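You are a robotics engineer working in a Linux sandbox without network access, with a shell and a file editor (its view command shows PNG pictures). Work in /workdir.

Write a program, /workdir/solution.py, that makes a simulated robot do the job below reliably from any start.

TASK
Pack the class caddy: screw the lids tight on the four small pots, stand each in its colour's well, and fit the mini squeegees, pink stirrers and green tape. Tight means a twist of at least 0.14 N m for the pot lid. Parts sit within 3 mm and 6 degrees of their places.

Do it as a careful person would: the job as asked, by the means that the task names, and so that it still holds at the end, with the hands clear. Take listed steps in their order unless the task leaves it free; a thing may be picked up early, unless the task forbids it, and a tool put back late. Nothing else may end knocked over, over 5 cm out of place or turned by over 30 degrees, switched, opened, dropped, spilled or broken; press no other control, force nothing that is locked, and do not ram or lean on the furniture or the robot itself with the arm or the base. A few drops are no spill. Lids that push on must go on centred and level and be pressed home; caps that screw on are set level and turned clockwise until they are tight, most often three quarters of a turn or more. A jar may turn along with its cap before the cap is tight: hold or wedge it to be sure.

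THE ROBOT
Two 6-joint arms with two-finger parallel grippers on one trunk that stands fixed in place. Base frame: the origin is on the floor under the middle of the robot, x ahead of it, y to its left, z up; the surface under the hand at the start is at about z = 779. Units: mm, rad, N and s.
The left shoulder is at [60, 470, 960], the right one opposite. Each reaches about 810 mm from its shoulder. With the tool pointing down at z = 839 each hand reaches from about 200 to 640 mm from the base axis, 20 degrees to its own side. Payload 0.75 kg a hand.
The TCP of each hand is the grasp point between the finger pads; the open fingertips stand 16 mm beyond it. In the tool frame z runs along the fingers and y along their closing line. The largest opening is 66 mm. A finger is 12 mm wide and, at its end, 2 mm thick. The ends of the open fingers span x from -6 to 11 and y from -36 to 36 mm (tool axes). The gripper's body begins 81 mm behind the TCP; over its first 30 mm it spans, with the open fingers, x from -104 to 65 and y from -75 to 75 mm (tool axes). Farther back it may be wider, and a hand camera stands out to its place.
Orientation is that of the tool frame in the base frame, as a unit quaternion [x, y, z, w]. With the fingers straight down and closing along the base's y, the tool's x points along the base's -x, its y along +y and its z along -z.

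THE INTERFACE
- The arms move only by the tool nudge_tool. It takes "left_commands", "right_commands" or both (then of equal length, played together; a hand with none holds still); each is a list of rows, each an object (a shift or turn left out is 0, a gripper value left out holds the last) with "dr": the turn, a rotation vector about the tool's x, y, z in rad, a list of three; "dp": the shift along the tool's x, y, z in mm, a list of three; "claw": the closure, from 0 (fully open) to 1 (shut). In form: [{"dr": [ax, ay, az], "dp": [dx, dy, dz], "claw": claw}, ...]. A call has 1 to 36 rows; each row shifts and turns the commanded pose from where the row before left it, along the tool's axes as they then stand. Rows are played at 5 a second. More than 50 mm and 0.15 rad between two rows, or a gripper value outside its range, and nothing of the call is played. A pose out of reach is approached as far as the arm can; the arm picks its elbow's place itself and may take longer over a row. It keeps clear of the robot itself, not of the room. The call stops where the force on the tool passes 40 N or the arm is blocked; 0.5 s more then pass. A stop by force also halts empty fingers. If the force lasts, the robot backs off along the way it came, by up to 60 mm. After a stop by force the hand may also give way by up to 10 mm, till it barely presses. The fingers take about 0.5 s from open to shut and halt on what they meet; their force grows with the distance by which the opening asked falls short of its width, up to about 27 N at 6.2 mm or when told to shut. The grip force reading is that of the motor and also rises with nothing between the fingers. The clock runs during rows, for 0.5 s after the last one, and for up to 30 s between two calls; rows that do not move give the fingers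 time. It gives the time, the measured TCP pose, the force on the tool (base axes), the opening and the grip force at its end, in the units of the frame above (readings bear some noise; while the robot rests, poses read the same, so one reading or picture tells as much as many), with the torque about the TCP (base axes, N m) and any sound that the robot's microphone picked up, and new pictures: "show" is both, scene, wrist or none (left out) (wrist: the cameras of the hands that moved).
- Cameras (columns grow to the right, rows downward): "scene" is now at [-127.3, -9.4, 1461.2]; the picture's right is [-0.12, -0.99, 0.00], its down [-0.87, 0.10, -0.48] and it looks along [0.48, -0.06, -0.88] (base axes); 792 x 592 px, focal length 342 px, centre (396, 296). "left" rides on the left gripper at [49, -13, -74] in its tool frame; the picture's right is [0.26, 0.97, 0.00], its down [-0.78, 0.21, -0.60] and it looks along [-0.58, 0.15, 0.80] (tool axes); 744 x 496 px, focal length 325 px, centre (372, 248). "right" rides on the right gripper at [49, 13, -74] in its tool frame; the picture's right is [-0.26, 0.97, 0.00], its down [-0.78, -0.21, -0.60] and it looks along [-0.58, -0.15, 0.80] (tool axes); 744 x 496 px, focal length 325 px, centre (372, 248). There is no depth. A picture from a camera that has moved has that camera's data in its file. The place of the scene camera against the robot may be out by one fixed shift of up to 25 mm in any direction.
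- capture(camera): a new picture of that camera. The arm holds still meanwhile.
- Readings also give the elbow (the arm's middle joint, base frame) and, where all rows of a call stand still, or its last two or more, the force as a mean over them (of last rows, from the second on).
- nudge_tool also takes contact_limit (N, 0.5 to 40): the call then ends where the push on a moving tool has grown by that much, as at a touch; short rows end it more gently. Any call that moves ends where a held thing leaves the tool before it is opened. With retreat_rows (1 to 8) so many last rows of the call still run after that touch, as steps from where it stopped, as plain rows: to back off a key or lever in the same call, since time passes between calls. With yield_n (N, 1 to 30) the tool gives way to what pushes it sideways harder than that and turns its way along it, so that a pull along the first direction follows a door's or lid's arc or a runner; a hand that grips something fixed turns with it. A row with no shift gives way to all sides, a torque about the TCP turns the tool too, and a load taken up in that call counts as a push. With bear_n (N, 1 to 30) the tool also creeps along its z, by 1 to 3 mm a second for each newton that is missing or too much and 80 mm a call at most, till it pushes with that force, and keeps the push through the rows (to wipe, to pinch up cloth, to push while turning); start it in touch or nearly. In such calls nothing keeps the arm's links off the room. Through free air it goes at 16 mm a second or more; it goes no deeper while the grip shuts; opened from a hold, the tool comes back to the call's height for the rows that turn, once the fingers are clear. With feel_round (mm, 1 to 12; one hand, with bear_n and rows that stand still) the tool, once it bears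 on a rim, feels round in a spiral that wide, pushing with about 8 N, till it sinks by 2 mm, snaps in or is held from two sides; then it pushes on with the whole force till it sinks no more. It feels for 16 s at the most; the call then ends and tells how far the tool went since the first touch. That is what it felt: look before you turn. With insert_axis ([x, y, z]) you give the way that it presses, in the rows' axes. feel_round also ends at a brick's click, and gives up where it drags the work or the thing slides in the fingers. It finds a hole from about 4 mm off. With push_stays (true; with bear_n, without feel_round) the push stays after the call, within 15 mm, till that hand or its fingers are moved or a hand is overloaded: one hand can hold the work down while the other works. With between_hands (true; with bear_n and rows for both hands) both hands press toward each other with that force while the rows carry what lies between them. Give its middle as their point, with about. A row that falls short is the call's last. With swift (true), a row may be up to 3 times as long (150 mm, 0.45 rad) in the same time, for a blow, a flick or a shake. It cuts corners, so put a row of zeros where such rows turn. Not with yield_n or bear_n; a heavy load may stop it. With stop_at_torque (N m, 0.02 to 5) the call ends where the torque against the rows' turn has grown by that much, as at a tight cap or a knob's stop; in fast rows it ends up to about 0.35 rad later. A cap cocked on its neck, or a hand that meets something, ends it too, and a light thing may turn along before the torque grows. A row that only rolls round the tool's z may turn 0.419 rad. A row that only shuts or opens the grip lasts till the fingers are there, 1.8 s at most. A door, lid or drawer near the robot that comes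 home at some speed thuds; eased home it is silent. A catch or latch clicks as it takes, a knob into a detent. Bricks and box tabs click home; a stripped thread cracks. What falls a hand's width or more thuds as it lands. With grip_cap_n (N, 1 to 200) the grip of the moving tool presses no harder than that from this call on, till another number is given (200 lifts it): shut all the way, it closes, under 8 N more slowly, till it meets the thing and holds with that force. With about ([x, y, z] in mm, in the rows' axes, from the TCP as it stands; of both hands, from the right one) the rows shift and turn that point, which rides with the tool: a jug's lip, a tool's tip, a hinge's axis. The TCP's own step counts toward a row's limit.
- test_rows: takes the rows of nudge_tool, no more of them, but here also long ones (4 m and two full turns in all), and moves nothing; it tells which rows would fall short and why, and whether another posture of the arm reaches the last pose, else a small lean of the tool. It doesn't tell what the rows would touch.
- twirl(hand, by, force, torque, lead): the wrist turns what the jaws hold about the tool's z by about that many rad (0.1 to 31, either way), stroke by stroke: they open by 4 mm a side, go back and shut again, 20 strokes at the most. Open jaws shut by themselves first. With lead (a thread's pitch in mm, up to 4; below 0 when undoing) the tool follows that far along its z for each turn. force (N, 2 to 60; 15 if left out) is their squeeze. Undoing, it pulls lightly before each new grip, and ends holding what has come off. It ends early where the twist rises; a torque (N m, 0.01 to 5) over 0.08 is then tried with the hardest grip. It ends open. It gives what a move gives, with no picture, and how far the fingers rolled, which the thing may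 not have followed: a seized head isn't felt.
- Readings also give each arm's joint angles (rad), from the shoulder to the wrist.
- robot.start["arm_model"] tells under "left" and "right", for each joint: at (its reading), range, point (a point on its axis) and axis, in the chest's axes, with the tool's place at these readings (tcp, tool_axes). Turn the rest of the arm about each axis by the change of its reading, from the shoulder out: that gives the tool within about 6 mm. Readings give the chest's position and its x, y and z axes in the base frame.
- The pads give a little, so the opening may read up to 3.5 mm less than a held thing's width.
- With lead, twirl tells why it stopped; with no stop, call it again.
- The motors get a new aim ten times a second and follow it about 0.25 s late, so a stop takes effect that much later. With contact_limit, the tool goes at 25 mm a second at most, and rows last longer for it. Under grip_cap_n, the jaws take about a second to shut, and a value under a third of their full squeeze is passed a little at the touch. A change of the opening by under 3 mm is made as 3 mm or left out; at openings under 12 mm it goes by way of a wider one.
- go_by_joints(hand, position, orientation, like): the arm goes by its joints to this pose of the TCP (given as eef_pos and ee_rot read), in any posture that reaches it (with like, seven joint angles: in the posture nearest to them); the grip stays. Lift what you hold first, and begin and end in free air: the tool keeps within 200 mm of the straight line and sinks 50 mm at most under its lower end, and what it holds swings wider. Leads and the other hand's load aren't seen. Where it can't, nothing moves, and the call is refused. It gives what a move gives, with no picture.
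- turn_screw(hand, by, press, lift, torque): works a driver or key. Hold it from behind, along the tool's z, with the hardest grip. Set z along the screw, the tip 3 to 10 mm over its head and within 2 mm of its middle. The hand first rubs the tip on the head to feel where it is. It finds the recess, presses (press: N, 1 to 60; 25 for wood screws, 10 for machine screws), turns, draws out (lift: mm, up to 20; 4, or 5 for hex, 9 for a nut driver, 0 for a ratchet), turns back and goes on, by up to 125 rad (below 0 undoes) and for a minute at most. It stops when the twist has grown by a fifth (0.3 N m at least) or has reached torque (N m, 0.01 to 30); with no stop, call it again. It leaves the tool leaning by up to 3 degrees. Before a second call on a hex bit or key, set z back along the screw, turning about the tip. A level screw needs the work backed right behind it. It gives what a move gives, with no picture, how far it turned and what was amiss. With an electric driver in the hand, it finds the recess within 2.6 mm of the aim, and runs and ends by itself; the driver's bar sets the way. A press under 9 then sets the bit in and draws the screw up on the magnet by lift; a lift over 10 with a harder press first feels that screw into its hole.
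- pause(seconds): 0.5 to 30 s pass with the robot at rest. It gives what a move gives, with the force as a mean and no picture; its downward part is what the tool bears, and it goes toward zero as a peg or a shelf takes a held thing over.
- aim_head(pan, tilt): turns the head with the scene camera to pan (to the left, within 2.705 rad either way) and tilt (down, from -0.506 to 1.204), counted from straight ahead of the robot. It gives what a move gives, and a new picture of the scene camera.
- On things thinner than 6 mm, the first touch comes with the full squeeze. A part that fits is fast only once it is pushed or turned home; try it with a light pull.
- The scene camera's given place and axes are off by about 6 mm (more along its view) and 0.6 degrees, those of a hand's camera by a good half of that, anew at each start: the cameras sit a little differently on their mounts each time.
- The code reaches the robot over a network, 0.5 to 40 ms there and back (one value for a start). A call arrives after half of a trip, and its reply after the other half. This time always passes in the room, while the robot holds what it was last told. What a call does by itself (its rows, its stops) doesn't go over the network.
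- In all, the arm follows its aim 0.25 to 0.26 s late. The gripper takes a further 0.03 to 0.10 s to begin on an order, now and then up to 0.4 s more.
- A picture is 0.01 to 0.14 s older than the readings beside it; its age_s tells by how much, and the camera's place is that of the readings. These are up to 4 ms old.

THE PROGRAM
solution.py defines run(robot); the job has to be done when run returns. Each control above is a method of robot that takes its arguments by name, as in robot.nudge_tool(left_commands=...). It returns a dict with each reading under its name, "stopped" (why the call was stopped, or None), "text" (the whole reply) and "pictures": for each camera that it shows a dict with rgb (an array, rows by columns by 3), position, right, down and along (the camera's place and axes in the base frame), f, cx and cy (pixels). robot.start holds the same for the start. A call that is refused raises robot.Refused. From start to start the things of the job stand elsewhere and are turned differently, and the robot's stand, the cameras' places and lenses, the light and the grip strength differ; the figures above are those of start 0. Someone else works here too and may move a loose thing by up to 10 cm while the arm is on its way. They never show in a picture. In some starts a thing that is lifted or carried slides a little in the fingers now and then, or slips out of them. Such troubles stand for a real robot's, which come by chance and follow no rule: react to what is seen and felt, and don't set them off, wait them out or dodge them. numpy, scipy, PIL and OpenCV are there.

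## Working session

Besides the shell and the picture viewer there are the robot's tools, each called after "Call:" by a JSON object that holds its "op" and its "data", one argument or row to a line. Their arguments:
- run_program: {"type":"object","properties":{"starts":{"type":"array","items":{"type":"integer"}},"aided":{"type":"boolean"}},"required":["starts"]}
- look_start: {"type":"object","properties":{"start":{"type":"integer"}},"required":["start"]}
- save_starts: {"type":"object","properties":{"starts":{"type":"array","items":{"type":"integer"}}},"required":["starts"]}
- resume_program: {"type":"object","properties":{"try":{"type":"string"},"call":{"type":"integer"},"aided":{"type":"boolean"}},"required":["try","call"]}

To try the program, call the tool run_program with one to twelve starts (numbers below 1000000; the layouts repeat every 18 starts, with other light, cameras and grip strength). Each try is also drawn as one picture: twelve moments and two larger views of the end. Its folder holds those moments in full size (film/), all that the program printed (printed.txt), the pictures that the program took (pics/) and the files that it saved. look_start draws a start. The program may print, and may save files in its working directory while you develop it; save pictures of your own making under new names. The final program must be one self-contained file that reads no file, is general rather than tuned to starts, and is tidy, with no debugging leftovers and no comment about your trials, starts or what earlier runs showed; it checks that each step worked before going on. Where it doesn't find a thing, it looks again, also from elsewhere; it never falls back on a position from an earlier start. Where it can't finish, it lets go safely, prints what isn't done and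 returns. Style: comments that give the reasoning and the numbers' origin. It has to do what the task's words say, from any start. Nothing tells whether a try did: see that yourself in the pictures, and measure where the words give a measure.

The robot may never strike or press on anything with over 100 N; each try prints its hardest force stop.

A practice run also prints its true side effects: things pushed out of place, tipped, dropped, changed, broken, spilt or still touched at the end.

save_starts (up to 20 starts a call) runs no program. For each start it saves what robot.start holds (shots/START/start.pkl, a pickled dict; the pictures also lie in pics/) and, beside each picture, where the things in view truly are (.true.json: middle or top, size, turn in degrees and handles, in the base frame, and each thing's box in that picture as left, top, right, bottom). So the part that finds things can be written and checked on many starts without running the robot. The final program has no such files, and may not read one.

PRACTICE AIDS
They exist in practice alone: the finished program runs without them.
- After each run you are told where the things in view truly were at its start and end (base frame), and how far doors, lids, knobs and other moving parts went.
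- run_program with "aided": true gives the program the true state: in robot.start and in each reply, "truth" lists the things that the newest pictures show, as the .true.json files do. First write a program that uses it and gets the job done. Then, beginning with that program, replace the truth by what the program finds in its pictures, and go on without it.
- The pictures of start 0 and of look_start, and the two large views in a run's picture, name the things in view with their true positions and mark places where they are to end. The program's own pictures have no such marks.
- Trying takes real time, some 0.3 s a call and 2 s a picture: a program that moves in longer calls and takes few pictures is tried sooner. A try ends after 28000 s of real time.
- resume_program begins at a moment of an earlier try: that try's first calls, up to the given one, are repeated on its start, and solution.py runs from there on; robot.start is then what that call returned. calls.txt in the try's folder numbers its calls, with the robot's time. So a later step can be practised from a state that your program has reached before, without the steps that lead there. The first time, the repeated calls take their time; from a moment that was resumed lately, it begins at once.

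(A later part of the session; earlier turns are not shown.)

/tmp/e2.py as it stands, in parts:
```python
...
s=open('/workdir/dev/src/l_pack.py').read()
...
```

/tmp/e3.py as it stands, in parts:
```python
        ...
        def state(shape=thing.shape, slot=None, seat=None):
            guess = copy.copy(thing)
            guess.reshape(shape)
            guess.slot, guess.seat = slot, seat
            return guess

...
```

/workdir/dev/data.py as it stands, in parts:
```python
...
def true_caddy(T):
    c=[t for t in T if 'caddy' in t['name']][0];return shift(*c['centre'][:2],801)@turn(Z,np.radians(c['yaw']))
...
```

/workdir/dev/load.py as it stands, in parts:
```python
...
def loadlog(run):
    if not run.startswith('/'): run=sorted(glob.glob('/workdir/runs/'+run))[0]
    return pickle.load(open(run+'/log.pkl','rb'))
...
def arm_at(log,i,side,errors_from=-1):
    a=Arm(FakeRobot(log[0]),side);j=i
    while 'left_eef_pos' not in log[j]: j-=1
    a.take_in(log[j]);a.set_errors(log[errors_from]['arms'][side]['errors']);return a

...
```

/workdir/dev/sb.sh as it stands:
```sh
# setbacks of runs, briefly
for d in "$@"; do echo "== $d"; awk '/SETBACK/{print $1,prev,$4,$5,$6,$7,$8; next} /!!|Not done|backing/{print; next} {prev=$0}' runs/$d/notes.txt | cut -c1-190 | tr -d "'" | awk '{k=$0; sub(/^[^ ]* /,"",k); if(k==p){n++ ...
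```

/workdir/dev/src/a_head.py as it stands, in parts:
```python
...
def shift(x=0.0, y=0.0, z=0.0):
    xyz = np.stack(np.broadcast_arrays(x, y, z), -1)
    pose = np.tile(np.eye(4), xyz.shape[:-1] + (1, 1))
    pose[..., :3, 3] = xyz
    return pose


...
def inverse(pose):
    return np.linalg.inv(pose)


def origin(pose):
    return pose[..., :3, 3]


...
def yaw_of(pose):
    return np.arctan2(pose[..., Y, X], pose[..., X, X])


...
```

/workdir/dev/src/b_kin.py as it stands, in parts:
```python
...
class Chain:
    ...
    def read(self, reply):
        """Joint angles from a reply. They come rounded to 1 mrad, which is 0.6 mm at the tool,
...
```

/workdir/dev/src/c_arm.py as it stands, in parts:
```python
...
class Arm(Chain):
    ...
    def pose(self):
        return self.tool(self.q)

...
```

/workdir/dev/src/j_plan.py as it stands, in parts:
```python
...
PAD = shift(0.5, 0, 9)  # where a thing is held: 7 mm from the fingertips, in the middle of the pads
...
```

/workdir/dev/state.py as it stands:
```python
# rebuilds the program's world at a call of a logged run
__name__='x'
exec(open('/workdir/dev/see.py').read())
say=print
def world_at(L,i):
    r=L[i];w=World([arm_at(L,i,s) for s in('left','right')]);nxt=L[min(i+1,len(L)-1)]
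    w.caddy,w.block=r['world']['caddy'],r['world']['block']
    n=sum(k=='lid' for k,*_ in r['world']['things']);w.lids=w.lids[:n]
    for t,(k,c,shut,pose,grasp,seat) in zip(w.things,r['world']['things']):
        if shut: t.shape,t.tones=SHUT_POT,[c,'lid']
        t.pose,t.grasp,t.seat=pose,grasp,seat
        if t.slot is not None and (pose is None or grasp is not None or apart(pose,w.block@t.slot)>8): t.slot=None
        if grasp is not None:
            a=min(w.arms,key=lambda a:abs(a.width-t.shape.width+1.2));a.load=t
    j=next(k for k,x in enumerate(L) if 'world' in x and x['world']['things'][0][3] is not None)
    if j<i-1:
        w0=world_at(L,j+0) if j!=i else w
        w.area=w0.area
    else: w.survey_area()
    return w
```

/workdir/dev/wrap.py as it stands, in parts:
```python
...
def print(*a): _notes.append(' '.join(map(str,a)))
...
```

Call:
{"op": "run_program", "data": {
  "starts": [7,10,13,15],
  "aided": true
}}

```text
start 7: the program ran to its end; ended at 1024 s after 685 calls; force stops 0; side effects: none; picture: runs/039_start7/film.png
truly, at the start (base frame, mm): class caddy middle [546.0, -30.0, 800.0], turned -86.0 degrees; red paste pot middle [425.0, 93.0, 797.0], turned -73.0 degrees; yellow paste pot middle [357.0, 167.0, 797.0], turned -89.0 degrees; white paste pot middle [424.0, 202.0, 797.0], turned 164.0 degrees; blue paste pot middle [527.0, 167.0, 797.0], turned -111.0 degrees; mini squeegee middle [494.0, -213.0, 810.0], turned -81.0 degrees; paddle stirrer middle [503.0, -270.0, 826.0], turned -81.0 degrees; mini squeegee middle [544.0, -205.0, 810.0], turned -81.0 degrees; paddle stirrer middle [553.0, -262.0, 826.0], turned -81.0 degrees; green tape roll middle [321.0, -270.0, 786.0], turned 159.0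 degrees; pot lid middle [391.0, -10.0, 785.0], turned 180.0 degrees; pot lid middle [398.0, -97.0, 785.0], turned -96.0 degrees; pot lid middle [422.0, -187.0, 785.0], turned 159.0 degrees; pot lid middle [473.0, -443.0, 785.0], turned 80.0 degrees; drying block middle [523.0, -233.0, 793.0], turned -81.0 degrees
truly, at the end (base frame, mm): class caddy middle [546.0, -29.0, 800.0], turned -86.0 degrees; red paste pot middle [512.0, 58.0, 804.0], turned 75.0 degrees; yellow paste pot middle [516.0, -2.0, 804.0], turned 149.0 degrees; white paste pot middle [520.0, -62.0, 804.0], turned -94.0 degrees; blue paste pot middle [524.0, -121.0, 804.0], turned -27.0 degrees; mini squeegee middle [578.0, 67.0, 812.0], turned -86.0 degrees; paddle stirrer middle [590.0, -130.0, 828.0], turned -88.0 degrees; mini squeegee middle [580.0, 18.0, 812.0], turned -86.0 degrees; paddle stirrer middle [588.0, -95.0, 828.0], turned -88.0 degrees; green tape roll middle [584.0, -44.0, 808.0], turned -61.0 degrees; pot lid middle [512.0, 58.0, 819.0], turned -63.0 degrees; pot lid middle [524.0, -121.0, 819.0], turned -177.0 degrees; pot lid middle [520.0, -62.0, 819.0], turned 126.0 degrees; pot lid middle [516.0, -2.0, 819.0], turned 168.0 degrees; drying block middle [522.0, -234.0, 793.0], turned -82.0 degrees
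setbacks 2 not done 0

start 10: the program ran to its end; ended at 1350 s after 1025 calls; force stops 0; side effects: none; picture: runs/039_start10/film.png
truly, at the start (base frame, mm): class caddy middle [530.0, 41.0, 800.0], turned -89.0 degrees; red paste pot middle [581.0, 291.0, 797.0], turned -41.0 degrees; yellow paste pot middle [428.0, 220.0, 797.0], turned 174.0 degrees; white paste pot middle [362.0, 304.0, 797.0], turned 106.0 degrees; blue paste pot middle [355.0, 211.0, 797.0], turned 72.0 degrees; mini squeegee middle [512.0, -176.0, 810.0], turned -103.0 degrees; paddle stirrer middle [500.0, -231.0, 826.0], turned -103.0 degrees; mini squeegee middle [561.0, -187.0, 810.0], turned -103.0 degrees; paddle stirrer middle [548.0, -242.0, 826.0], turned -103.0 degrees; green tape roll middle [410.0, 117.0, 786.0], turned 145.0 degrees; pot lid middle [337.0, 76.0, 785.0], turned -77.0 degrees; pot lid middle [494.0, 288.0, 785.0], turned 105.0 degrees; pot lid middle [393.0, -21.0, 785.0], turned 25.0 degrees; pot lid middle [381.0, -188.0, 785.0], turned -39.0 degrees; drying block middle [531.0, -205.0, 793.0], turned -103.0 degrees
truly, at the end (base frame, mm): class caddy middle [524.0, 43.0, 800.0], turned -87.0 degrees; red paste pot middle [493.0, 131.0, 804.0], turned 78.0 degrees; yellow paste pot middle [496.0, 71.0, 804.0], turned -80.0 degrees; white paste pot middle [498.0, 11.0, 804.0], turned -166.0 degrees; blue paste pot middle [500.0, -49.0, 804.0], turned -88.0 degrees; mini squeegee middle [559.0, 139.0, 812.0], turned -87.0 degrees; paddle stirrer middle [565.0, -23.0, 828.0], turned -87.0 degrees; mini squeegee middle [560.0, 90.0, 812.0], turned -89.0 degrees; paddle stirrer middle [567.0, -58.0, 828.0], turned -80.0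 degrees; green tape roll middle [563.0, 29.0, 808.0], turned 31.0 degrees; pot lid middle [493.0, 131.0, 819.0], turned 97.0 degrees; pot lid middle [496.0, 71.0, 819.0], turned -45.0 degrees; pot lid middle [498.0, 11.0, 819.0], turned 160.0 degrees; pot lid middle [500.0, -49.0, 819.0], turned -135.0 degrees; drying block middle [531.0, -204.0, 793.0], turned -102.0 degrees
setbacks 16 not done 0

start 13: the program ran to its end; ended at 2008 s after 1242 calls; force stops 0; side effects: none; picture: runs/039_start13/film.png
truly, at the start (base frame, mm): class caddy middle [483.0, -39.0, 800.0], turned -92.0 degrees; red paste pot middle [312.0, 125.0, 797.0], turned -12.0 degrees; yellow paste pot middle [465.0, 185.0, 797.0], turned -96.0 degrees; white paste pot middle [385.0, 154.0, 797.0], turned -158.0 degrees; blue paste pot middle [345.0, 33.0, 797.0], turned 48.0 degrees; mini squeegee middle [447.0, -223.0, 810.0], turned -104.0 degrees; paddle stirrer middle [434.0, -278.0, 826.0], turned -104.0 degrees; mini squeegee middle [496.0, -235.0, 810.0], turned -104.0 degrees; paddle stirrer middle [482.0, -290.0, 826.0], turned -104.0 degrees; green tape roll middle [466.0, -411.0, 786.0], turned -62.0 degrees; pot lid middle [532.0, 172.0, 785.0], turned -4.0 degrees; pot lid middle [348.0, -339.0, 785.0], turned 24.0 degrees; pot lid middle [327.0, -90.0, 785.0], turned -39.0 degrees; pot lid middle [331.0, -265.0, 785.0], turned -96.0 degrees; drying block middle [466.0, -252.0, 793.0], turned -104.0 degrees
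truly, at the end (base frame, mm): class caddy middle [484.0, -39.0, 800.0], turned -93.0 degrees; red paste pot middle [526.0, 145.0, 797.0], turned -136.0 degrees; yellow paste pot middle [457.0, -8.0, 804.0], turned -43.0 degrees; white paste pot middle [455.0, -68.0, 804.0], turned 143.0 degrees; blue paste pot middle [451.0, -128.0, 804.0], turned -77.0 degrees; mini squeegee middle [527.0, 53.0, 812.0], turned -93.0 degrees; paddle stirrer middle [514.0, -144.0, 828.0], turned 87.0 degrees; mini squeegee middle [525.0, 4.0, 812.0], turned -93.0 degrees; paddle stirrer middle [519.0, -109.0, 828.0], turned 87.0 degrees; green tape roll middle [521.0, -57.0, 808.0], turned -154.0 degrees; pot lid middle [526.0, 145.0, 816.0], turned -39.0 degrees; pot lid middle [457.0, -8.0, 819.0], turned 120.0 degrees; pot lid middle [451.0, -128.0, 819.0], turned -79.0 degrees; pot lid middle [455.0, -68.0, 819.0], turned -136.0 degrees; drying block middle [466.0, -251.0, 793.0], turned -103.0 degrees
setbacks 30 not done 1

start 15: the program ran to its end; ended at 1209 s after 867 calls; force stops 0; side effects: none; picture: runs/039_start15/film.png
truly, at the start (base frame, mm): class caddy middle [526.0, -11.0, 800.0], turned -91.0 degrees; red paste pot middle [454.0, 163.0, 797.0], turned -20.0 degrees; yellow paste pot middle [474.0, 242.0, 797.0], turned 145.0 degrees; white paste pot middle [365.0, 197.0, 797.0], turned -124.0 degrees; blue paste pot middle [580.0, 168.0, 797.0], turned -72.0 degrees; mini squeegee middle [470.0, -199.0, 810.0], turned -94.0 degrees; paddle stirrer middle [466.0, -256.0, 826.0], turned -94.0 degrees; mini squeegee middle [520.0, -203.0, 810.0], turned -94.0 degrees; paddle stirrer middle [516.0, -260.0, 826.0], turned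 -94.0 degrees; green tape roll middle [379.0, -246.0, 786.0], turned 89.0 degrees; pot lid middle [354.0, 8.0, 785.0], turned 11.0 degrees; pot lid middle [380.0, -169.0, 785.0], turned 17.0 degrees; pot lid middle [362.0, -84.0, 785.0], turned -102.0 degrees; pot lid middle [427.0, -336.0, 785.0], turned -143.0 degrees; drying block middle [493.0, -225.0, 793.0], turned -94.0 degrees
truly, at the end (base frame, mm): class caddy middle [519.0, -5.0, 800.0], turned -95.0 degrees; red paste pot middle [500.0, 86.0, 804.0], turned 103.0 degrees; yellow paste pot middle [494.0, 26.0, 804.0], turned -45.0 degrees; white paste pot middle [489.0, -34.0, 804.0], turned 90.0 degrees; blue paste pot middle [484.0, -93.0, 804.0], turned 84.0 degrees; mini squeegee middle [566.0, 85.0, 812.0], turned -96.0 degrees; paddle stirrer middle [549.0, -112.0, 828.0], turned -95.0 degrees; mini squeegee middle [562.0, 35.0, 812.0], turned -95.0 degrees; paddle stirrer middle [551.0, -77.0, 828.0], turned -97.0 degrees; green tape roll middle [556.0, -25.0, 808.0], turned 168.0 degrees; pot lid middle [500.0, 86.0, 819.0], turned -90.0 degrees; pot lid middle [484.0, -93.0, 819.0], turned 31.0 degrees; pot lid middle [494.0, 26.0, 819.0], turned -113.0 degrees; pot lid middle [489.0, -34.0, 819.0], turned -142.0 degrees; drying block middle [494.0, -225.0, 793.0], turned -95.0 degrees
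setbacks 7 not done 0
```

```bash
cd /workdir; sh dev/sb.sh 039_start7 039_start10 039_start13 039_start15 | cut -c1-170; head -40 runs/039_start13/notes.txt | cut -c1-200
```

```text
== 039_start7
[614 inspect the caddy: not everything sits right []    
      (x2)
== 039_start10
[64 shut the red pot for packing: the lid is not where it was seen [set_lid, bring, pick, seize, sight]
[472 fit a squeegee at -95 mm: the squeegee does not sit right [run]    
      (x4)
[675 fit a stirrer at +103 mm: the stirrer does not sit right [run]    
      (x2)
[756 inspect the caddy: not everything sits right []    
[783 fit a squeegee at -45 mm: the squeegee does not sit right [run]    
      (x4)
[902 inspect the caddy: not everything sits right []    
[925 fit a squeegee at -95 mm: the squeegee does not sit right [run]    
[939 inspect the caddy: not everything sits right []    
[991 fit a squeegee at -95 mm: the squeegee does not sit right [run]    
== 039_start13
[81 shut the red pot for packing: the red pot is not where it was seen [set_lid, sight]   
[103 shut the red pot for packing: the red pot is not in sight []    
      (x4)
[224 shut the yellow pot for packing: the left arm has no free way [set_lid, travel]   
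      (x5)
[307 shut the white pot for packing: the left arm has no free way [set_lid, travel]   
      (x5)
[393 shut the blue pot for packing: the left arm has no free way [set_lid, travel]   
      (x3)
[484 shut the blue pot for packing: the blue pot is not where it was seen [set_lid, sight]   
[511 shut the blue pot for packing: the blue pot is not in sight []    
[557 fit a squeegee at -95 mm: the right arm does not reach there [__init__, fetch, bring, put_down, slide]
[605 fit a squeegee at -95 mm: the squeegee does not sit right [run]    
      (x2)
[779 inspect the caddy: not everything sits right []    
[847 shut the red pot for packing: the red pot would not sit right in a hand [bring]    
[873 shut the red pot for packing: the red pot is not where it was seen [bring, pick, seize, sight] 
[884 shut the red pot for packing: no grip takes the red pot to its place [bring, __init__, best_route]  
      (x3)
[1208 inspect the caddy: not everything sits right []    
Not done: shut the red pot for packing
== 039_start15
[348 shut the blue pot for packing: the blue pot is not in the left hand [run_down, wind_back, check_hold]  
[667 inspect the caddy: not everything sits right []    
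[709 fit a squeegee at -45 mm: the squeegee does not sit right [run]    
      (x4)
[819 inspect the caddy: not everything sits right []    
[60 110] bring the caddy within reach
[61 111]   seats [0.27 4.48 0.03 1.45 0.94]
[61 111]   seats [0.12 3.88 0.   1.45 0.17]
[61 111] shut the red pot for packing
[78 134]   set [ 0.06 -1.38  2.61] grasp [ 0.2   0.01 10.87] -0.02
[81 136]   hangs? 0.22 0.18
shut the red pot for packing: the red pot is not where it was seen
[81 136] SETBACK ['set_lid', 'sight']
[86 141] shut the red pot for packing
shut the red pot for packing: the red pot is not in sight
[103 185] SETBACK []
[111 192] shut the red pot for packing
shut the red pot for packing: the red pot is not in sight
[129 235] SETBACK []
[137 242] shut the red pot for packing
shut the red pot for packing: the red pot is not in sight
[155 285] SETBACK []
[163 292] shut the red pot for packing
shut the red pot for packing: the red pot is not in sight
[181 335] SETBACK []
[189 342] shut the yellow pot for packing
[214 396]   set [ 9.13 -5.81 20.2 ] grasp [ 0.09 -0.14 10.57] -0.05
[217 399]   hangs? 0.19 0.52
[221 403]   set [ 7.84 -5.41 20.25] grasp [-1.04 -0.16 -6.64] -0.04
[224 406]   hangs? 0.01 0.56
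shut the yellow pot for packing: the left arm has no free way
[224 406] SETBACK ['set_lid', 'travel']
[232 414] shut the yellow pot for packing
shut the yellow pot for packing: the left arm has no free way
[255 480] SETBACK ['set_lid', 'travel']
[263 489] shut the yellow pot for packing
[268 504]   tumbled red pot [(np.float64(0.49), array([460.,  59., 840.]), np.float64(0.43))]
shut the yellow pot for packing: the left arm has no free way
[271 512] SETBACK ['set_lid', 'travel']
[276 517] shut the yellow pot for packing
[280 529]   tumbled red pot [(np.float64(0.56), array([458.,  55., 840.]), np.float64(0.03))]
shut the yellow pot for packing: the left arm has no free way
[283 538] SETBACK ['set_lid', 'travel']
[288 542] shut the yellow pot for packing
[292 554]   tumbled red pot [(np.float64(0.53), array([459.,  55., 840.]), np.float64(0.09))]
```

```bash
cd /workdir; sed -n '/fit a squeegee at -95/,$p' runs/039_start10/notes.txt | grep -v SETBACK | cut -c1-170 | head -90
```

```text
[430 642] fit a squeegee at -95 mm
[467 705]   [-0.66 -0.07 -6.99] home [ -0.27  -1.05 -14.71] lean 0.79
[468 706]   release [ -0.52  -0.45 -14.81]
[472 709]   seat squeegee [ 1.01  4.65 -0.09 -0.06  0.01 -0.02] False
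fit a squeegee at -95 mm: the squeegee does not sit right
[479 715] fit a squeegee at -95 mm
[493 731]   inside [  0.97  -0.89 -10.73] home [  1.01   1.7  -14.55] lean 0.39
[495 733]   release [  0.25  -0.79 -14.84]
[499 737]   seat squeegee [ 0.56  5.02  0.19 -0.09  0.01  0.01] False
fit a squeegee at -95 mm: the squeegee does not sit right
[506 743] fit a squeegee at -95 mm
[517 756]   inside [  0.95  -0.41 -10.34] home [  0.98   0.45 -14.29] lean 0.39
[518 757]   release [  0.86  -0.41 -14.27]
[522 761]   seat squeegee [-0.17  5.17  0.13 -0.08  0.01  0.02] False
fit a squeegee at -95 mm: the squeegee does not sit right
[529 767] fit a squeegee at -95 mm
[540 780]   inside [  1.06  -1.33 -11.12] home [  1.08   0.96 -14.03] lean 0.40
[544 784]   release [  0.96  -1.47 -14.77]
[548 787]   seat squeegee [-0.41  5.04  0.15 -0.09  0.01  0.01] False
fit a squeegee at -95 mm: the squeegee does not sit right
[555 793] fit a squeegee at -95 mm
[569 808]   inside [  1.26  -1.38 -10.88] home [  0.75  -0.47 -14.2 ] lean 0.40
[573 811]   release [  1.32  -1.44 -14.26]
[577 814]   seat squeegee [-0.25 -0.15  0.17  0.01  0.01 -0.  ] True
[577 814] fit a squeegee at -45 mm
[621 885]   [-0.49  0.01 -3.74] home [  0.41  -0.45 -14.92] lean 0.72
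[622 886]   release [  0.3   -0.22 -14.92]
[626 890]   seat squeegee [-0.09 -0.42  0.06  0.02  0.    0.01] True
[626 890] fit a stirrer at +68 mm
[643 910]   [-0.63  0.12 -4.47] home [  0.35  -3.06 -15.22] lean 0.78
[644 911]   release [  0.1    0.41 -15.15]
[648 914]   seat stirrer [ 0.01  0.59 -0.32  0.01 -0.01  0.02] True
[648 914] fit a stirrer at +103 mm
[670 936]   [ 1.49 -0.57  0.62] [-1.46  0.08 -5.98] home [ -0.56  -2.54 -14.72] lean 0.50
[671 937]   release [ -0.51  -0.78 -14.95]
[675 940]   seat stirrer [ 0.07  6.19  0.   -0.07 -0.    0.05] False
fit a stirrer at +103 mm: the stirrer does not sit right
[682 946] fit a stirrer at +103 mm
[693 960]   inside [ -2.63  -0.6  -11.82] home [ -1.46  -5.78 -14.74] lean 0.91
[697 963]   release [ -1.54  -1.13 -14.93]
[701 967]   seat stirrer [-0.83  5.16  0.1  -0.02 -0.01 -0.03] False
fit a stirrer at +103 mm: the stirrer does not sit right
[708 973] fit a stirrer at +103 mm
[719 988]   inside [ -1.19  -0.93 -10.54] home [ -0.05   5.2  -14.03] lean 0.91
[723 991]   release [ -1.38  -0.74 -14.47]
[727 995]   seat stirrer [ 0.68  0.36  0.15 -0.01 -0.    0.01] True
[727 995] fit a tape at +15 mm
[745 1026]   [ 0.54  0.38 -6.49] home [ -0.58   0.58 -19.58] lean -0.66
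[745 1026]   release [ -0.52   0.51 -19.58]
[749 1029]   seat tape [ 0.59  0.21  0.08 -0.   -0.   -0.16] True
[749 1029] inspect the caddy
[753 1038]   seat red pot [0.26 0.77 0.43 0.03 0.01 0.15] True
[753 1038]   seat yellow pot [ 0.26  0.62  0.66  0.02 -0.   -0.01] True
[753 1038]   seat squeegee [-0.24  0.31 -0.02  0.02  0.   -0.01] True
[753 1038]   seat squeegee [-0.17  5.21  0.21 -0.1  -0.01 -0.  ] False
[756 1045]   seat white pot [ 0.55  0.57  0.42 -0.01  0.    0.16] True
[756 1045]   seat blue pot [-0.82  0.08  0.4  -0.01  0.    0.15] True
[756 1045]   seat stirrer [ 0.14 -0.32 -0.1   0.01 -0.01 -0.04] True
[756 1045]   seat stirrer [ 0.16 -0.08  0.06  0.    0.    0.13] True
[756 1045]   seat tape [0.37 0.17 0.01 0.03 0.   0.15] True
inspect the caddy: not everything sits right
[763 1052] fit a squeegee at -45 mm
[775 1067]   inside [  1.48  -1.26 -12.08] home [  1.13   1.18 -13.58] lean 0.53
[779 1070]   release [  1.25  -1.47 -14.  ]
[783 1073]   seat squeegee [ 0.32  4.87 -0.03 -0.07  0.01  0.02] False
fit a squeegee at -45 mm: the squeegee does not sit right
[790 1079] fit a squeegee at -45 mm
[804 1094]   inside [  1.19  -1.92 -11.77] home [  1.33   0.37 -12.34] home [  0.18   0.14 -14.87] lean 0.66
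[808 1098]   release [  0.2   -1.31 -14.47]
[812 1101]   seat squeegee [ 0.88  4.68 -0.06 -0.06  0.01  0.03] False
fit a squeegee at -45 mm: the squeegee does not sit right
[819 1107] fit a squeegee at -45 mm
[831 1121]   inside [  1.26  -1.7  -11.01] home [  0.86  -0.07 -14.49] lean 0.53
[835 1124]   release [  0.96  -1.95 -14.58]
[839 1128]   seat squeegee [ 0.29  4.68  0.18 -0.07  0.01  0.03] False
fit a squeegee at -45 mm: the squeegee does not sit right
[846 1135] fit a squeegee at -45 mm
[860 1150]   inside [  1.16  -1.73 -11.71] home [  1.     0.34 -14.57] lean 0.52
[864 1153]   release [  1.3   -1.68 -14.41]
[868 1157]   seat squeegee [ 0.14  4.76 -0.06 -0.07  0.01  0.03] False
fit a squeegee at -45 mm: the squeegee does not sit right
[875 1163] fit a squeegee at -45 mm
[887 1177]   inside [  1.12  -1.32 -11.14] home [  0.58   0.08 -14.61] lean 0.52
[891 1180]   release [  1.38  -1.59 -14.62]
[895 1183]   seat squeegee [ 0.43  2.53  0.22 -0.04  0.01 -0.01] True
[895 1183] inspect the caddy
[899 1190]   seat red pot [ 0.29  1.1   0.58  0.   -0.   -0.15] True
[899 1190]   seat yellow pot [ 0.27  0.74  0.5   0.   -0.    0.14] True
[899 1190]   seat squeegee [ 0.12  5.31  0.07 -0.12  0.01  0.  ] False
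[899 1190]   seat squeegee [ 0.38  2.91  0.21 -0.06  0.   -0.02] True
```

```bash
cd /workdir; cat > /tmp/t12.py <<'EOF'
exec(open('/workdir/dev/state.py').read())
L=loadlog(sys.argv[1]);key=sys.argv[4]
for i in range(int(sys.argv[2]),int(sys.argv[3])+1):
    r=L[i];s='left' if 'left_commands' in r['args'] else 'right' if 'right_commands' in r['args'] else None
    c=true_caddy(r['truth']) if any('caddy' in t['name'] for t in r['truth']) else c
    o=[]
    for t in r['truth']:
        if key in t['name']:
            p=origin(inverse(c)@shift(*t['centre']))
            if abs(p[1]-38)<15 and abs(p[0])<125: o.append('(%.1f %.1f %.0f t%d y%d)'%(*(p-[0,38,0]),t['tilt'],(t['yaw']-np.degrees(yaw_of(c))+90)%180-90))
    x=''
    if s: a=arm_at(L,i,s);x='%s tcp %s w %.1f'%(s[0],origin(inverse(c)@a.pose@PAD).round(1),a.width)
    print(i,'.'.join(r['stack'][-6:-3]),x,*o)
EOF
python3 /tmp/t12.py 039_start10 462 512 "mini sq" | cut -c1-170
```

```text
462 goes_in.aim.travel l tcp [-97.4  37.4  57.5] w 34.9 (-94.3 0.7 38 t1 y0)
463 attempt.pack.run  (-94.3 0.7 38 t1 y0)
464 run.goes_in.slide l tcp [-97.3  35.7  49.1] w 34.9 (-94.4 -0.3 30 t1 y0)
465 run.goes_in.slide l tcp [-97.1  36.5  38.1] w 34.9 (-94.4 -0.3 19 t1 y0)
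466 run.goes_home.slide l tcp [-97.3  37.1  30.4] w 34.9 (-94.3 0.7 11 t0 y0)
467 work.attempt.pack  (-94.3 0.7 11 t0 y0)
468 run.settle.slide l tcp [-97.2  36.6  30.2] w 34.9 (-94.3 0.7 11 t0 y0)
469 pack.run.let_go l tcp [-97.   36.4  30.3] w 34.9 (-94.4 -0.3 11 t1 y0)
470 attempt.pack.run l tcp [-96.9  36.7  30.7] w 42.8 (-94.3 2.7 11 t8 y0)
471 run.let_go.slide l tcp [-96.6   3.1  64.1] w 42.8 (-94.3 2.7 11 t8 y0)
472 run.work.attempt  (-94.3 2.7 11 t8 y0)
473 run.run.work l tcp [-96.7   3.   64.2] w 42.8 (-94.3 2.7 11 t8 y0)
474 work.attempt.back_off l tcp [-96.5   2.5  63.9] w 42.8 (-94.3 2.7 11 t8 y0)
475 run.work.attempt l tcp [-96.4   2.9  64.7] w 49.8 (-94.3 2.7 11 t8 y0)
476 attempt.back_off.slide l tcp [-97.4 -31.7  97.7] w 49.8 (-94.3 2.7 11 t8 y0)
477 run.run.work  (-94.3 2.7 11 t8 y0)
478 run.run.work r tcp [ 442.5 -170.4  262.8] w 43.5 (-94.3 2.7 11 t8 y0)
479 run.run.work  (-94.3 2.7 11 t8 y0)
480 head_view.park.travel l tcp [-367.8 -157.6  265.5] w 49.8 (-94.3 2.7 11 t8 y0)
481 run.run.work  (-94.3 2.7 11 t8 y0)
482 pack.__init__.take_in_place l tcp [-368.2 -158.5  265.3] w 42.8 (-94.3 2.7 11 t8 y0)
483 take_in_place.seize.travel l tcp [-94.8  29.1  76.6] w 42.8 (-94.3 2.7 11 t8 y0)
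484 attempt.pack.__init__  (-94.3 2.7 11 t8 y0)
485 take_in_place.seize.slide l tcp [-98.3  42.9  47.8] w 42.8 (-94.3 2.7 11 t8 y0)
486 seize.settle.slide l tcp [-97.5  49.7  33. ] w 42.8 (-94.3 2.7 11 t8 y0)
487 seize.settle.slide l tcp [-98.7  47.6  29. ] w 42.8 (-94.3 2.7 11 t8 y0)
488 seize.settle.slide l tcp [-97.9  47.1  28.7] w 42.8 (-94.3 2.7 11 t8 y0)
489 seize.settle.slide l tcp [-97.9  47.2  28.9] w 42.8 (-94.3 2.7 11 t8 y0)
490 pack.__init__.take_in_place l tcp [-97.3  47.   29.4] w 35.1 (-94.3 2.7 12 t8 y0)
491 run.goes_in.slide l tcp [-99.2  42.9  33.5] w 35.1 (-96.4 -0.3 16 t3 y-1)
492 run.goes_home.slide l tcp [-99.3  42.7  29.2] w 35.1 (-96.4 -0.3 11 t3 y0)
493 work.attempt.pack  (-96.4 -0.3 11 t3 y0)
494 run.settle.slide l tcp [-97.9  43.2  29. ] w 35.1 (-94.3 0.7 11 t3 y-1)
495 run.settle.slide l tcp [-98.3  42.7  28.9] w 35.1 (-95.4 -0.3 11 t3 y-1)
496 pack.run.let_go l tcp [-98.1  42.8  29. ] w 35.1 (-95.4 -0.3 11 t3 y-1)
497 attempt.pack.run l tcp [-98.1  42.8  29.1] w 43.1 (-94.3 1.7 11 t8 y0)
498 run.let_go.slide l tcp [-98.2  25.3  72.4] w 43.1 (-94.3 1.7 11 t8 y0)
499 run.work.attempt  (-94.3 1.7 11 t8 y0)
500 run.run.work l tcp [-98.2  25.2  72.5] w 43.1 (-94.3 1.7 11 t8 y0)
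501 work.attempt.back_off l tcp [-97.5  25.3  72.7] w 43.1 (-94.3 1.7 11 t8 y0)
502 run.work.attempt l tcp [-97.4  24.6  72.7] w 50.1 (-94.3 1.7 11 t8 y0)
503 attempt.back_off.slide l tcp [-96.7   5.  115.8] w 50.1 (-94.3 1.7 11 t8 y0)
504 run.run.work  (-94.3 1.7 11 t8 y0)
505 run.run.work r tcp [ 442.6 -170.1  263.6] w 43.5 (-94.3 1.7 11 t8 y0)
506 run.run.work  (-94.3 1.7 11 t8 y0)
507 head_view.park.travel l tcp [-367.  -158.5  261.4] w 50.1 (-94.3 1.7 11 t8 y0)
508 run.run.work  (-94.3 1.7 11 t8 y0)
509 pack.__init__.take_in_place l tcp [-366.6 -159.1  261.4] w 43.1 (-94.3 1.7 11 t8 y0)
510 take_in_place.seize.travel l tcp [-95.4  29.1  77.1] w 43.1 (-94.3 1.7 11 t8 y0)
511 attempt.pack.__init__  (-94.3 1.7 11 t8 y0)
512 take_in_place.seize.slide l tcp [-99.2  42.7  49.3] w 43.1 (-94.3 1.7 11 t8 y0)
```

```bash
cd /workdir; wc -l dev/src/*.py; cat dev/src/a_head.py dev/src/b_kin.py dev/src/c_arm.py
```

```text
   110 dev/src/a_head.py
   102 dev/src/b_kin.py
   111 dev/src/c_arm.py
    95 dev/src/d_shapes.py
   193 dev/src/e_view.py
    82 dev/src/f_sight.py
   284 dev/src/g_world.py
    84 dev/src/h_calib.py
   100 dev/src/i_close.py
   172 dev/src/i_survey.py
   165 dev/src/j_plan.py
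   148 dev/src/k_hands.py
   203 dev/src/l_pack.py
   241 dev/src/m_lids.py
    90 dev/src/n_job.py
  2180 total
"""Pack the class caddy with two arms.

Lengths are in mm and angles in rad. A pose is a 4 x 4 matrix; arrays of poses broadcast.
"""
import copy
import itertools
from collections import Counter
from contextlib import suppress
from functools import partial

import cv2
import numpy as np
from scipy.optimize import least_squares
from scipy.spatial import Delaunay
from scipy.spatial.transform import Rotation


class Setback(Exception):
    """A step did not work out; looking again and trying anew may help."""


# ---------------------------------------------------------------------------------------------
# Poses
# ---------------------------------------------------------------------------------------------

X, Y, Z = 0, 1, 2


def shift(x=0.0, y=0.0, z=0.0):
    xyz = np.stack(np.broadcast_arrays(x, y, z), -1)
    pose = np.tile(np.eye(4), xyz.shape[:-1] + (1, 1))
    pose[..., :3, 3] = xyz
    return pose


def turn(axis, angle):
    i, j = (axis + 1) % 3, (axis + 2) % 3
    pose = np.tile(np.eye(4), np.shape(angle) + (1, 1))
    pose[..., i, i] = pose[..., j, j] = np.cos(angle)
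    pose[..., j, i], pose[..., i, j] = np.sin(angle), -np.sin(angle)
    return pose


def frame(position, axes):
    pose = np.eye(4)
    pose[:3, :3], pose[:3, 3] = axes, position
    return pose


def step_pose(step):
    """The pose for a step of six numbers: a shift and a rotation vector."""
    return frame(step[:3], cv2.Rodrigues(np.array(step[3:], float))[0])


def step_between(start, end):
    """The step, in the axes of start, that leads from one pose to the other."""
    pose = inverse(start) @ end
    return np.concatenate([pose[..., :3, 3], Rotation.from_matrix(pose[..., :3, :3]).as_rotvec()], -1)


def inverse(pose):
    return np.linalg.inv(pose)


def origin(pose):
    return pose[..., :3, 3]


def carry(pose, points):
    """Points (n x 3) given in the frame of the pose(s), seen from the outer frame."""
    return points @ np.swapaxes(pose[..., :3, :3], -1, -2) + pose[..., None, :3, 3]


def yaw_of(pose):
    return np.arctan2(pose[..., Y, X], pose[..., X, X])


def tilt_of(pose):
    return np.arccos(np.clip(pose[..., Z, Z], -1, 1))


def length(vectors):
    return np.linalg.norm(vectors, axis=-1)


def unit(vectors):
    return vectors / np.maximum(length(vectors), 1e-9)[..., None]


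def apart(a, b):
    """Distance between two poses along the table."""
    return length(origin(a)[..., :2] - origin(b)[..., :2])


def grid(xs, ys, pitch):
    """Shifts that cover a rectangle."""
    x, y = np.meshgrid(np.arange(xs[0], xs[1] + 0.01, pitch), np.arange(ys[0], ys[1] + 0.01, pitch))
    return shift(x.ravel(), y.ravel())


def combine(outer, inner):
    """Every pose of one array after every pose of another."""
    return (outer[:, None] @ inner).reshape(-1, 4, 4)


def spins(count):
    return turn(Z, np.arange(count) * 2 * np.pi / count)


DOWN = turn(Y, np.pi)  # the tool with its fingers straight down


# ---------------------------------------------------------------------------------------------
# Kinematics
# ---------------------------------------------------------------------------------------------

# Links as robot.start["arm_model"] gives them; the upper arm is cranked by 59.55 mm.
CRANK, UPPER_ARM, FOREARM, HAND = 59.55, 300.0, 300.0, 199.7
UPPER_SPAN, CRANK_ANGLE = np.hypot(CRANK, UPPER_ARM), np.arctan2(CRANK, UPPER_ARM)
WAIST, SHOULDER, ELBOW, SWIVEL, WRIST, ROLL = range(6)
# The joints' ranges, less a margin. The elbow and the wrist stay 0.2 rad short of
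# straight: there the robot, which is sent poses and not angles, could choose another posture.
JOINT_MIN = np.array([-2.9, -1.7, CRANK_ANGLE + 0.2, -2.9, 0.2, -3.0])
JOINT_MAX = np.array([2.9, 1.18, 3.0, 2.9, 2.15, 3.0])
SPARE = np.array([0.04, 0.04, 0.14, 0.04, 0.04, 0.04])  # kept by plans for later corrections: 6 mm of reach
# How far a real arm is expected to differ from its model, after the task's figures: the place
# (3) and tilt (2) of its stand, its joints' zeros (6), its camera's place (3) and turn (3).
ERROR_SPREAD = np.array([8, 8, 12] + [0.01] * 2 + [0.05] * 6 + [2.5, 2.5, 6] + [0.005] * 3)


def tool_reading(reply, side):
    return frame(reply[side + "_eef_pos"], Rotation.from_quat(reply[side + "_ee_rot"]).as_matrix())


def camera_reading(picture):
    axes = np.transpose([picture["right"], picture["down"], picture["along"]])
    return frame(picture["position"], Rotation.from_matrix(axes).as_matrix())


class Chain:
    """One arm's geometry, both as the robot believes it and as calibrated."""

    def __init__(self, side, start):
        model = start["arm_model"][side]
        self.side = side
        self.shoulder = np.round(np.add(start["chest position"], model["point"][1]))
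        handed = np.sign(model["axis"][0][Z])  # the left arm counts its turning joints the other way
        self.signs = np.array([handed, 1, 1, handed, 1, handed])
        self.given_mount = inverse(tool_reading(start, side)) @ camera_reading(start["pictures"][side])
        self.set_errors(np.zeros(len(ERROR_SPREAD)))

    def set_errors(self, errors):
        self.errors = errors
        self.stand = step_pose(np.r_[self.shoulder + errors[:3], errors[3:5], 0])
        self.zeros = errors[5:11]
        self.mount = self.given_mount @ step_pose(errors[11:])

    @staticmethod
    def links(q):
        """Frames of the elbow and of the tool, from the shoulder."""
        q = np.moveaxis(q, -1, 0)
        elbow = turn(Z, q[WAIST]) @ turn(Y, q[SHOULDER]) @ shift(CRANK, 0, UPPER_ARM) @ turn(Y, q[ELBOW])
        wrist = elbow @ shift(z=FOREARM) @ turn(Z, q[SWIVEL]) @ turn(Y, q[WRIST])
        return elbow, wrist @ turn(Z, q[ROLL]) @ shift(z=HAND)

    def believed(self, q):
        return shift(*self.shoulder) @ self.links(q)[1]

    def elbow(self, q):
        return self.stand @ self.links(q + self.zeros)[0]

    def tool(self, q):
        return self.stand @ self.links(q + self.zeros)[1]

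    def camera(self, q):
        return self.tool(q) @ self.mount

    def jacobian(self, q):
        """The tool's step, in its own axes, for each rad of each joint (6 x 6)."""
        return step_between(self.believed(q), self.believed(q + 1e-5 * np.eye(6))).T / 1e-5

    def read(self, reply):
        """Joint angles from a reply. They come rounded to 1 mrad, which is 0.6 mm at the tool,
        so they are blended with the pose reading; each weighs by the inverse of its rounding."""
        q = np.delete(reply[self.side + "_joint angles"], 2) * self.signs
        weights = np.array([10, 10, 10, 1500, 1500, 1500])
        rows = np.vstack([self.jacobian(q) * weights[:, None], 3000 * np.eye(6)])
        misfit = step_between(self.believed(q), tool_reading(reply, self.side)) * weights
        return q + np.linalg.lstsq(rows, np.r_[misfit, np.zeros(6)], rcond=None)[0]

    def solve(self, pose, pull_in=False):
        """Joint readings that put the real tool at the pose(s); NaN where there are none.
        With pull_in, a pose that is too far out is brought in level toward the shoulder."""
        pose = inverse(self.stand) @ pose
        wrist = origin(pose) - HAND * pose[..., :3, Z]
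        out, up = length(wrist[..., :2]), wrist[..., Z]
        straight, bent = UPPER_SPAN ** 2 + FOREARM ** 2, 2 * UPPER_SPAN * FOREARM
        if pull_in:
            reach = straight + bent * np.cos(JOINT_MIN[ELBOW] - CRANK_ANGLE + self.zeros[ELBOW] + SPARE[ELBOW])
            out = np.minimum(out, np.sqrt(np.maximum(reach - up ** 2, 1.0)))
        bend = np.arccos(np.clip((out ** 2 + up ** 2 - straight) / bent, -1, 1))
        rise = np.arctan2(out, up) - np.arctan2(FOREARM * np.sin(bend), UPPER_SPAN + FOREARM * np.cos(bend))
        waist = np.arctan2(wrist[..., Y], wrist[..., X])
        rest = turn(Y, -rise - bend) @ turn(Z, -waist) @ pose
        q = np.stack([waist, rise - CRANK_ANGLE, bend + CRANK_ANGLE,
                      np.arctan2(rest[..., Y, Z], rest[..., X, Z]), tilt_of(rest),
                      np.arctan2(rest[..., Z, Y], -rest[..., Z, X])], -1) - self.zeros
        return np.where(np.all((q >= JOINT_MIN) & (q <= JOINT_MAX), -1, keepdims=True), q, np.nan)


def reached(q):
    return ~np.isnan(q[..., 0])


# ---------------------------------------------------------------------------------------------
# Driving an arm
# ---------------------------------------------------------------------------------------------

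OPEN = 66.0
ROW_SHIFT, ROW_TURN, ROW_ROLL, CALL_ROWS = 45.0, 0.14, 0.4, 36  # just inside nudge_tool's limits
GENTLE = 0.35  # the share of these limits at which a hand moves close to things
# A joint sags under weight and stops short by friction, so its aim must lead it (rad). Both are
# measured in free air: upright (first row), and what is added for each rad of the shoulder's lean.
SAG = np.array([[0, -12.7, -7.5, 0, 0, 0], [0, -14.2, 0, 0, 0, 0]]) / 1000
FRICTION = np.array([[2.4, 10.7, 8.5, 3.2, 4, 2.4], [0, 7.5, 0, 0, 0, 0]]) / 1000
STIFFNESS = np.array([150, 230, 230, 60, 100, 10])  # N m per rad of lead, from the torque readings


class Arm(Chain):
    """Moves in joint space, since that is where friction and the arm's errors are simple."""

    def __init__(self, robot, side):
        super().__init__(side, robot.start)
        self.robot = robot
        self.load = None  # the thing in the fingers
        self.take_in(robot.start)
        self.aim_from_here()

    def take_in(self, reply):
        self.reply = reply
        self.q = self.read(reply)
        self.width = reply[self.side + "_width"]

    @property
    def pose(self):
        return self.tool(self.q)

    def lead(self, q, way):
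        """For joints that are falling (way -1), at rest (0) or rising (1)."""
        return np.dot([1, q[SHOULDER]], SAG + way * FRICTION)

    def aim_from_here(self):
        self.aim, self.aim_q = tool_reading(self.reply, self.side), self.q.copy()

    def agree_on_aim(self):
        """Rows count from the robot's own aim, which it never tells. go_by_joints sets it outright."""
        aim_q = self.q + self.lead(self.q, 0)
        aim = self.believed(aim_q)
        self.take_in(self.robot.go_by_joints(hand=self.side, position=origin(aim).tolist(),
                                             orientation=Rotation.from_matrix(aim[:3, :3]).as_quat().tolist(),
                                             like=self.reply[self.side + "_joint angles"]))
        self.aim, self.aim_q = aim, aim_q

    def play(self, rows):
        for first in range(0, len(rows), CALL_ROWS):
            self.take_in(self.robot.nudge_tool(**{self.side + "_commands": rows[first:first + CALL_ROWS]}))
            if self.reply["stopped"] or "out of reach" in self.reply["text"]:
                self.aim_from_here()  # near enough to back off by
                raise Setback(self.reply["stopped"] or f"the {self.side} hand fell short of its aim")

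    def send(self, aims, pace=1.0):
        """Lead the motors' aim through these joint angles."""
        rows = []
        for aim_q in aims:
            only_roll = np.abs(aim_q - self.aim_q)[:ROLL].max() < 1e-9
            limits = pace * np.array([ROW_SHIFT, ROW_ROLL if only_roll else ROW_TURN])
            for count in itertools.count(1):
                poses = self.believed(np.linspace(self.aim_q, aim_q, count + 1))
                if np.all(length(step_between(poses[:-1], poses[1:]).reshape(-1, 2, 3)) <= limits):
                    break
            for pose in poses[1:]:
                # The robot rounds each row; doing so here keeps both counts of the aim the same.
                step = step_between(self.aim, pose)
                rows.append({"dp": step[:3].round(1).tolist(), "dr": step[3:].round(4).tolist()})
                self.aim = self.aim @ step_pose(rows[-1]["dp"] + rows[-1]["dr"])
            self.aim_q = aim_q
        self.play(rows + [{}] * (len(rows) > 2))  # after a longer move the arm needs a row to come to rest

    def follow(self, path, pace=1.0):
        """Take the joints along a path, each aim leading its joint in the way that it is going."""
        at, lead, aims = self.q, self.aim_q - self.q, []
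        for q in path:
            moves = np.abs(q - at) > 0.0007  # half a motor's count
            at, lead = np.where(moves, q, at), np.where(moves, self.lead(q, np.sign(q - at)), lead)
            aims.append(at + lead)
        self.send(aims, pace)

    def slide(self, pose):
        """Move the tool along a straight line. It ends about a mm astray, differently each time."""
        start = self.pose
        step = step_between(start, pose)
        count = int(max(length(step[:3]) / ROW_SHIFT, length(step[3:]) / ROW_TURN) / GENTLE) + 1
        path = self.solve(np.array([start @ step_pose(step * (i + 1) / count) for i in range(count)]))
        if not reached(path).all():
            raise Setback(f"the {self.side} arm does not reach there")
        self.follow(path)

    def settle(self, pose, within, tries=4):
        """Slide to a pose, and again while the tool is farther from it than this (in x, y and z)."""
        for _ in range(tries):
            self.slide(pose)
            if length((origin(self.pose) - origin(pose)) / within) < 1:
                break

    def relax(self):
        """Stop pressing, so that the arm does not jump when it lets go of something."""
        self.send([self.q + self.lead(self.q, 0)])

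    def holds(self, shape):
        return abs(self.width - shape.width + 1.2) < 3  # the pads give by about 1.2 mm

    def grip(self, width):
        self.play([{"claw": float(np.clip(1 - width / OPEN, 0, 1))}, {}])
```

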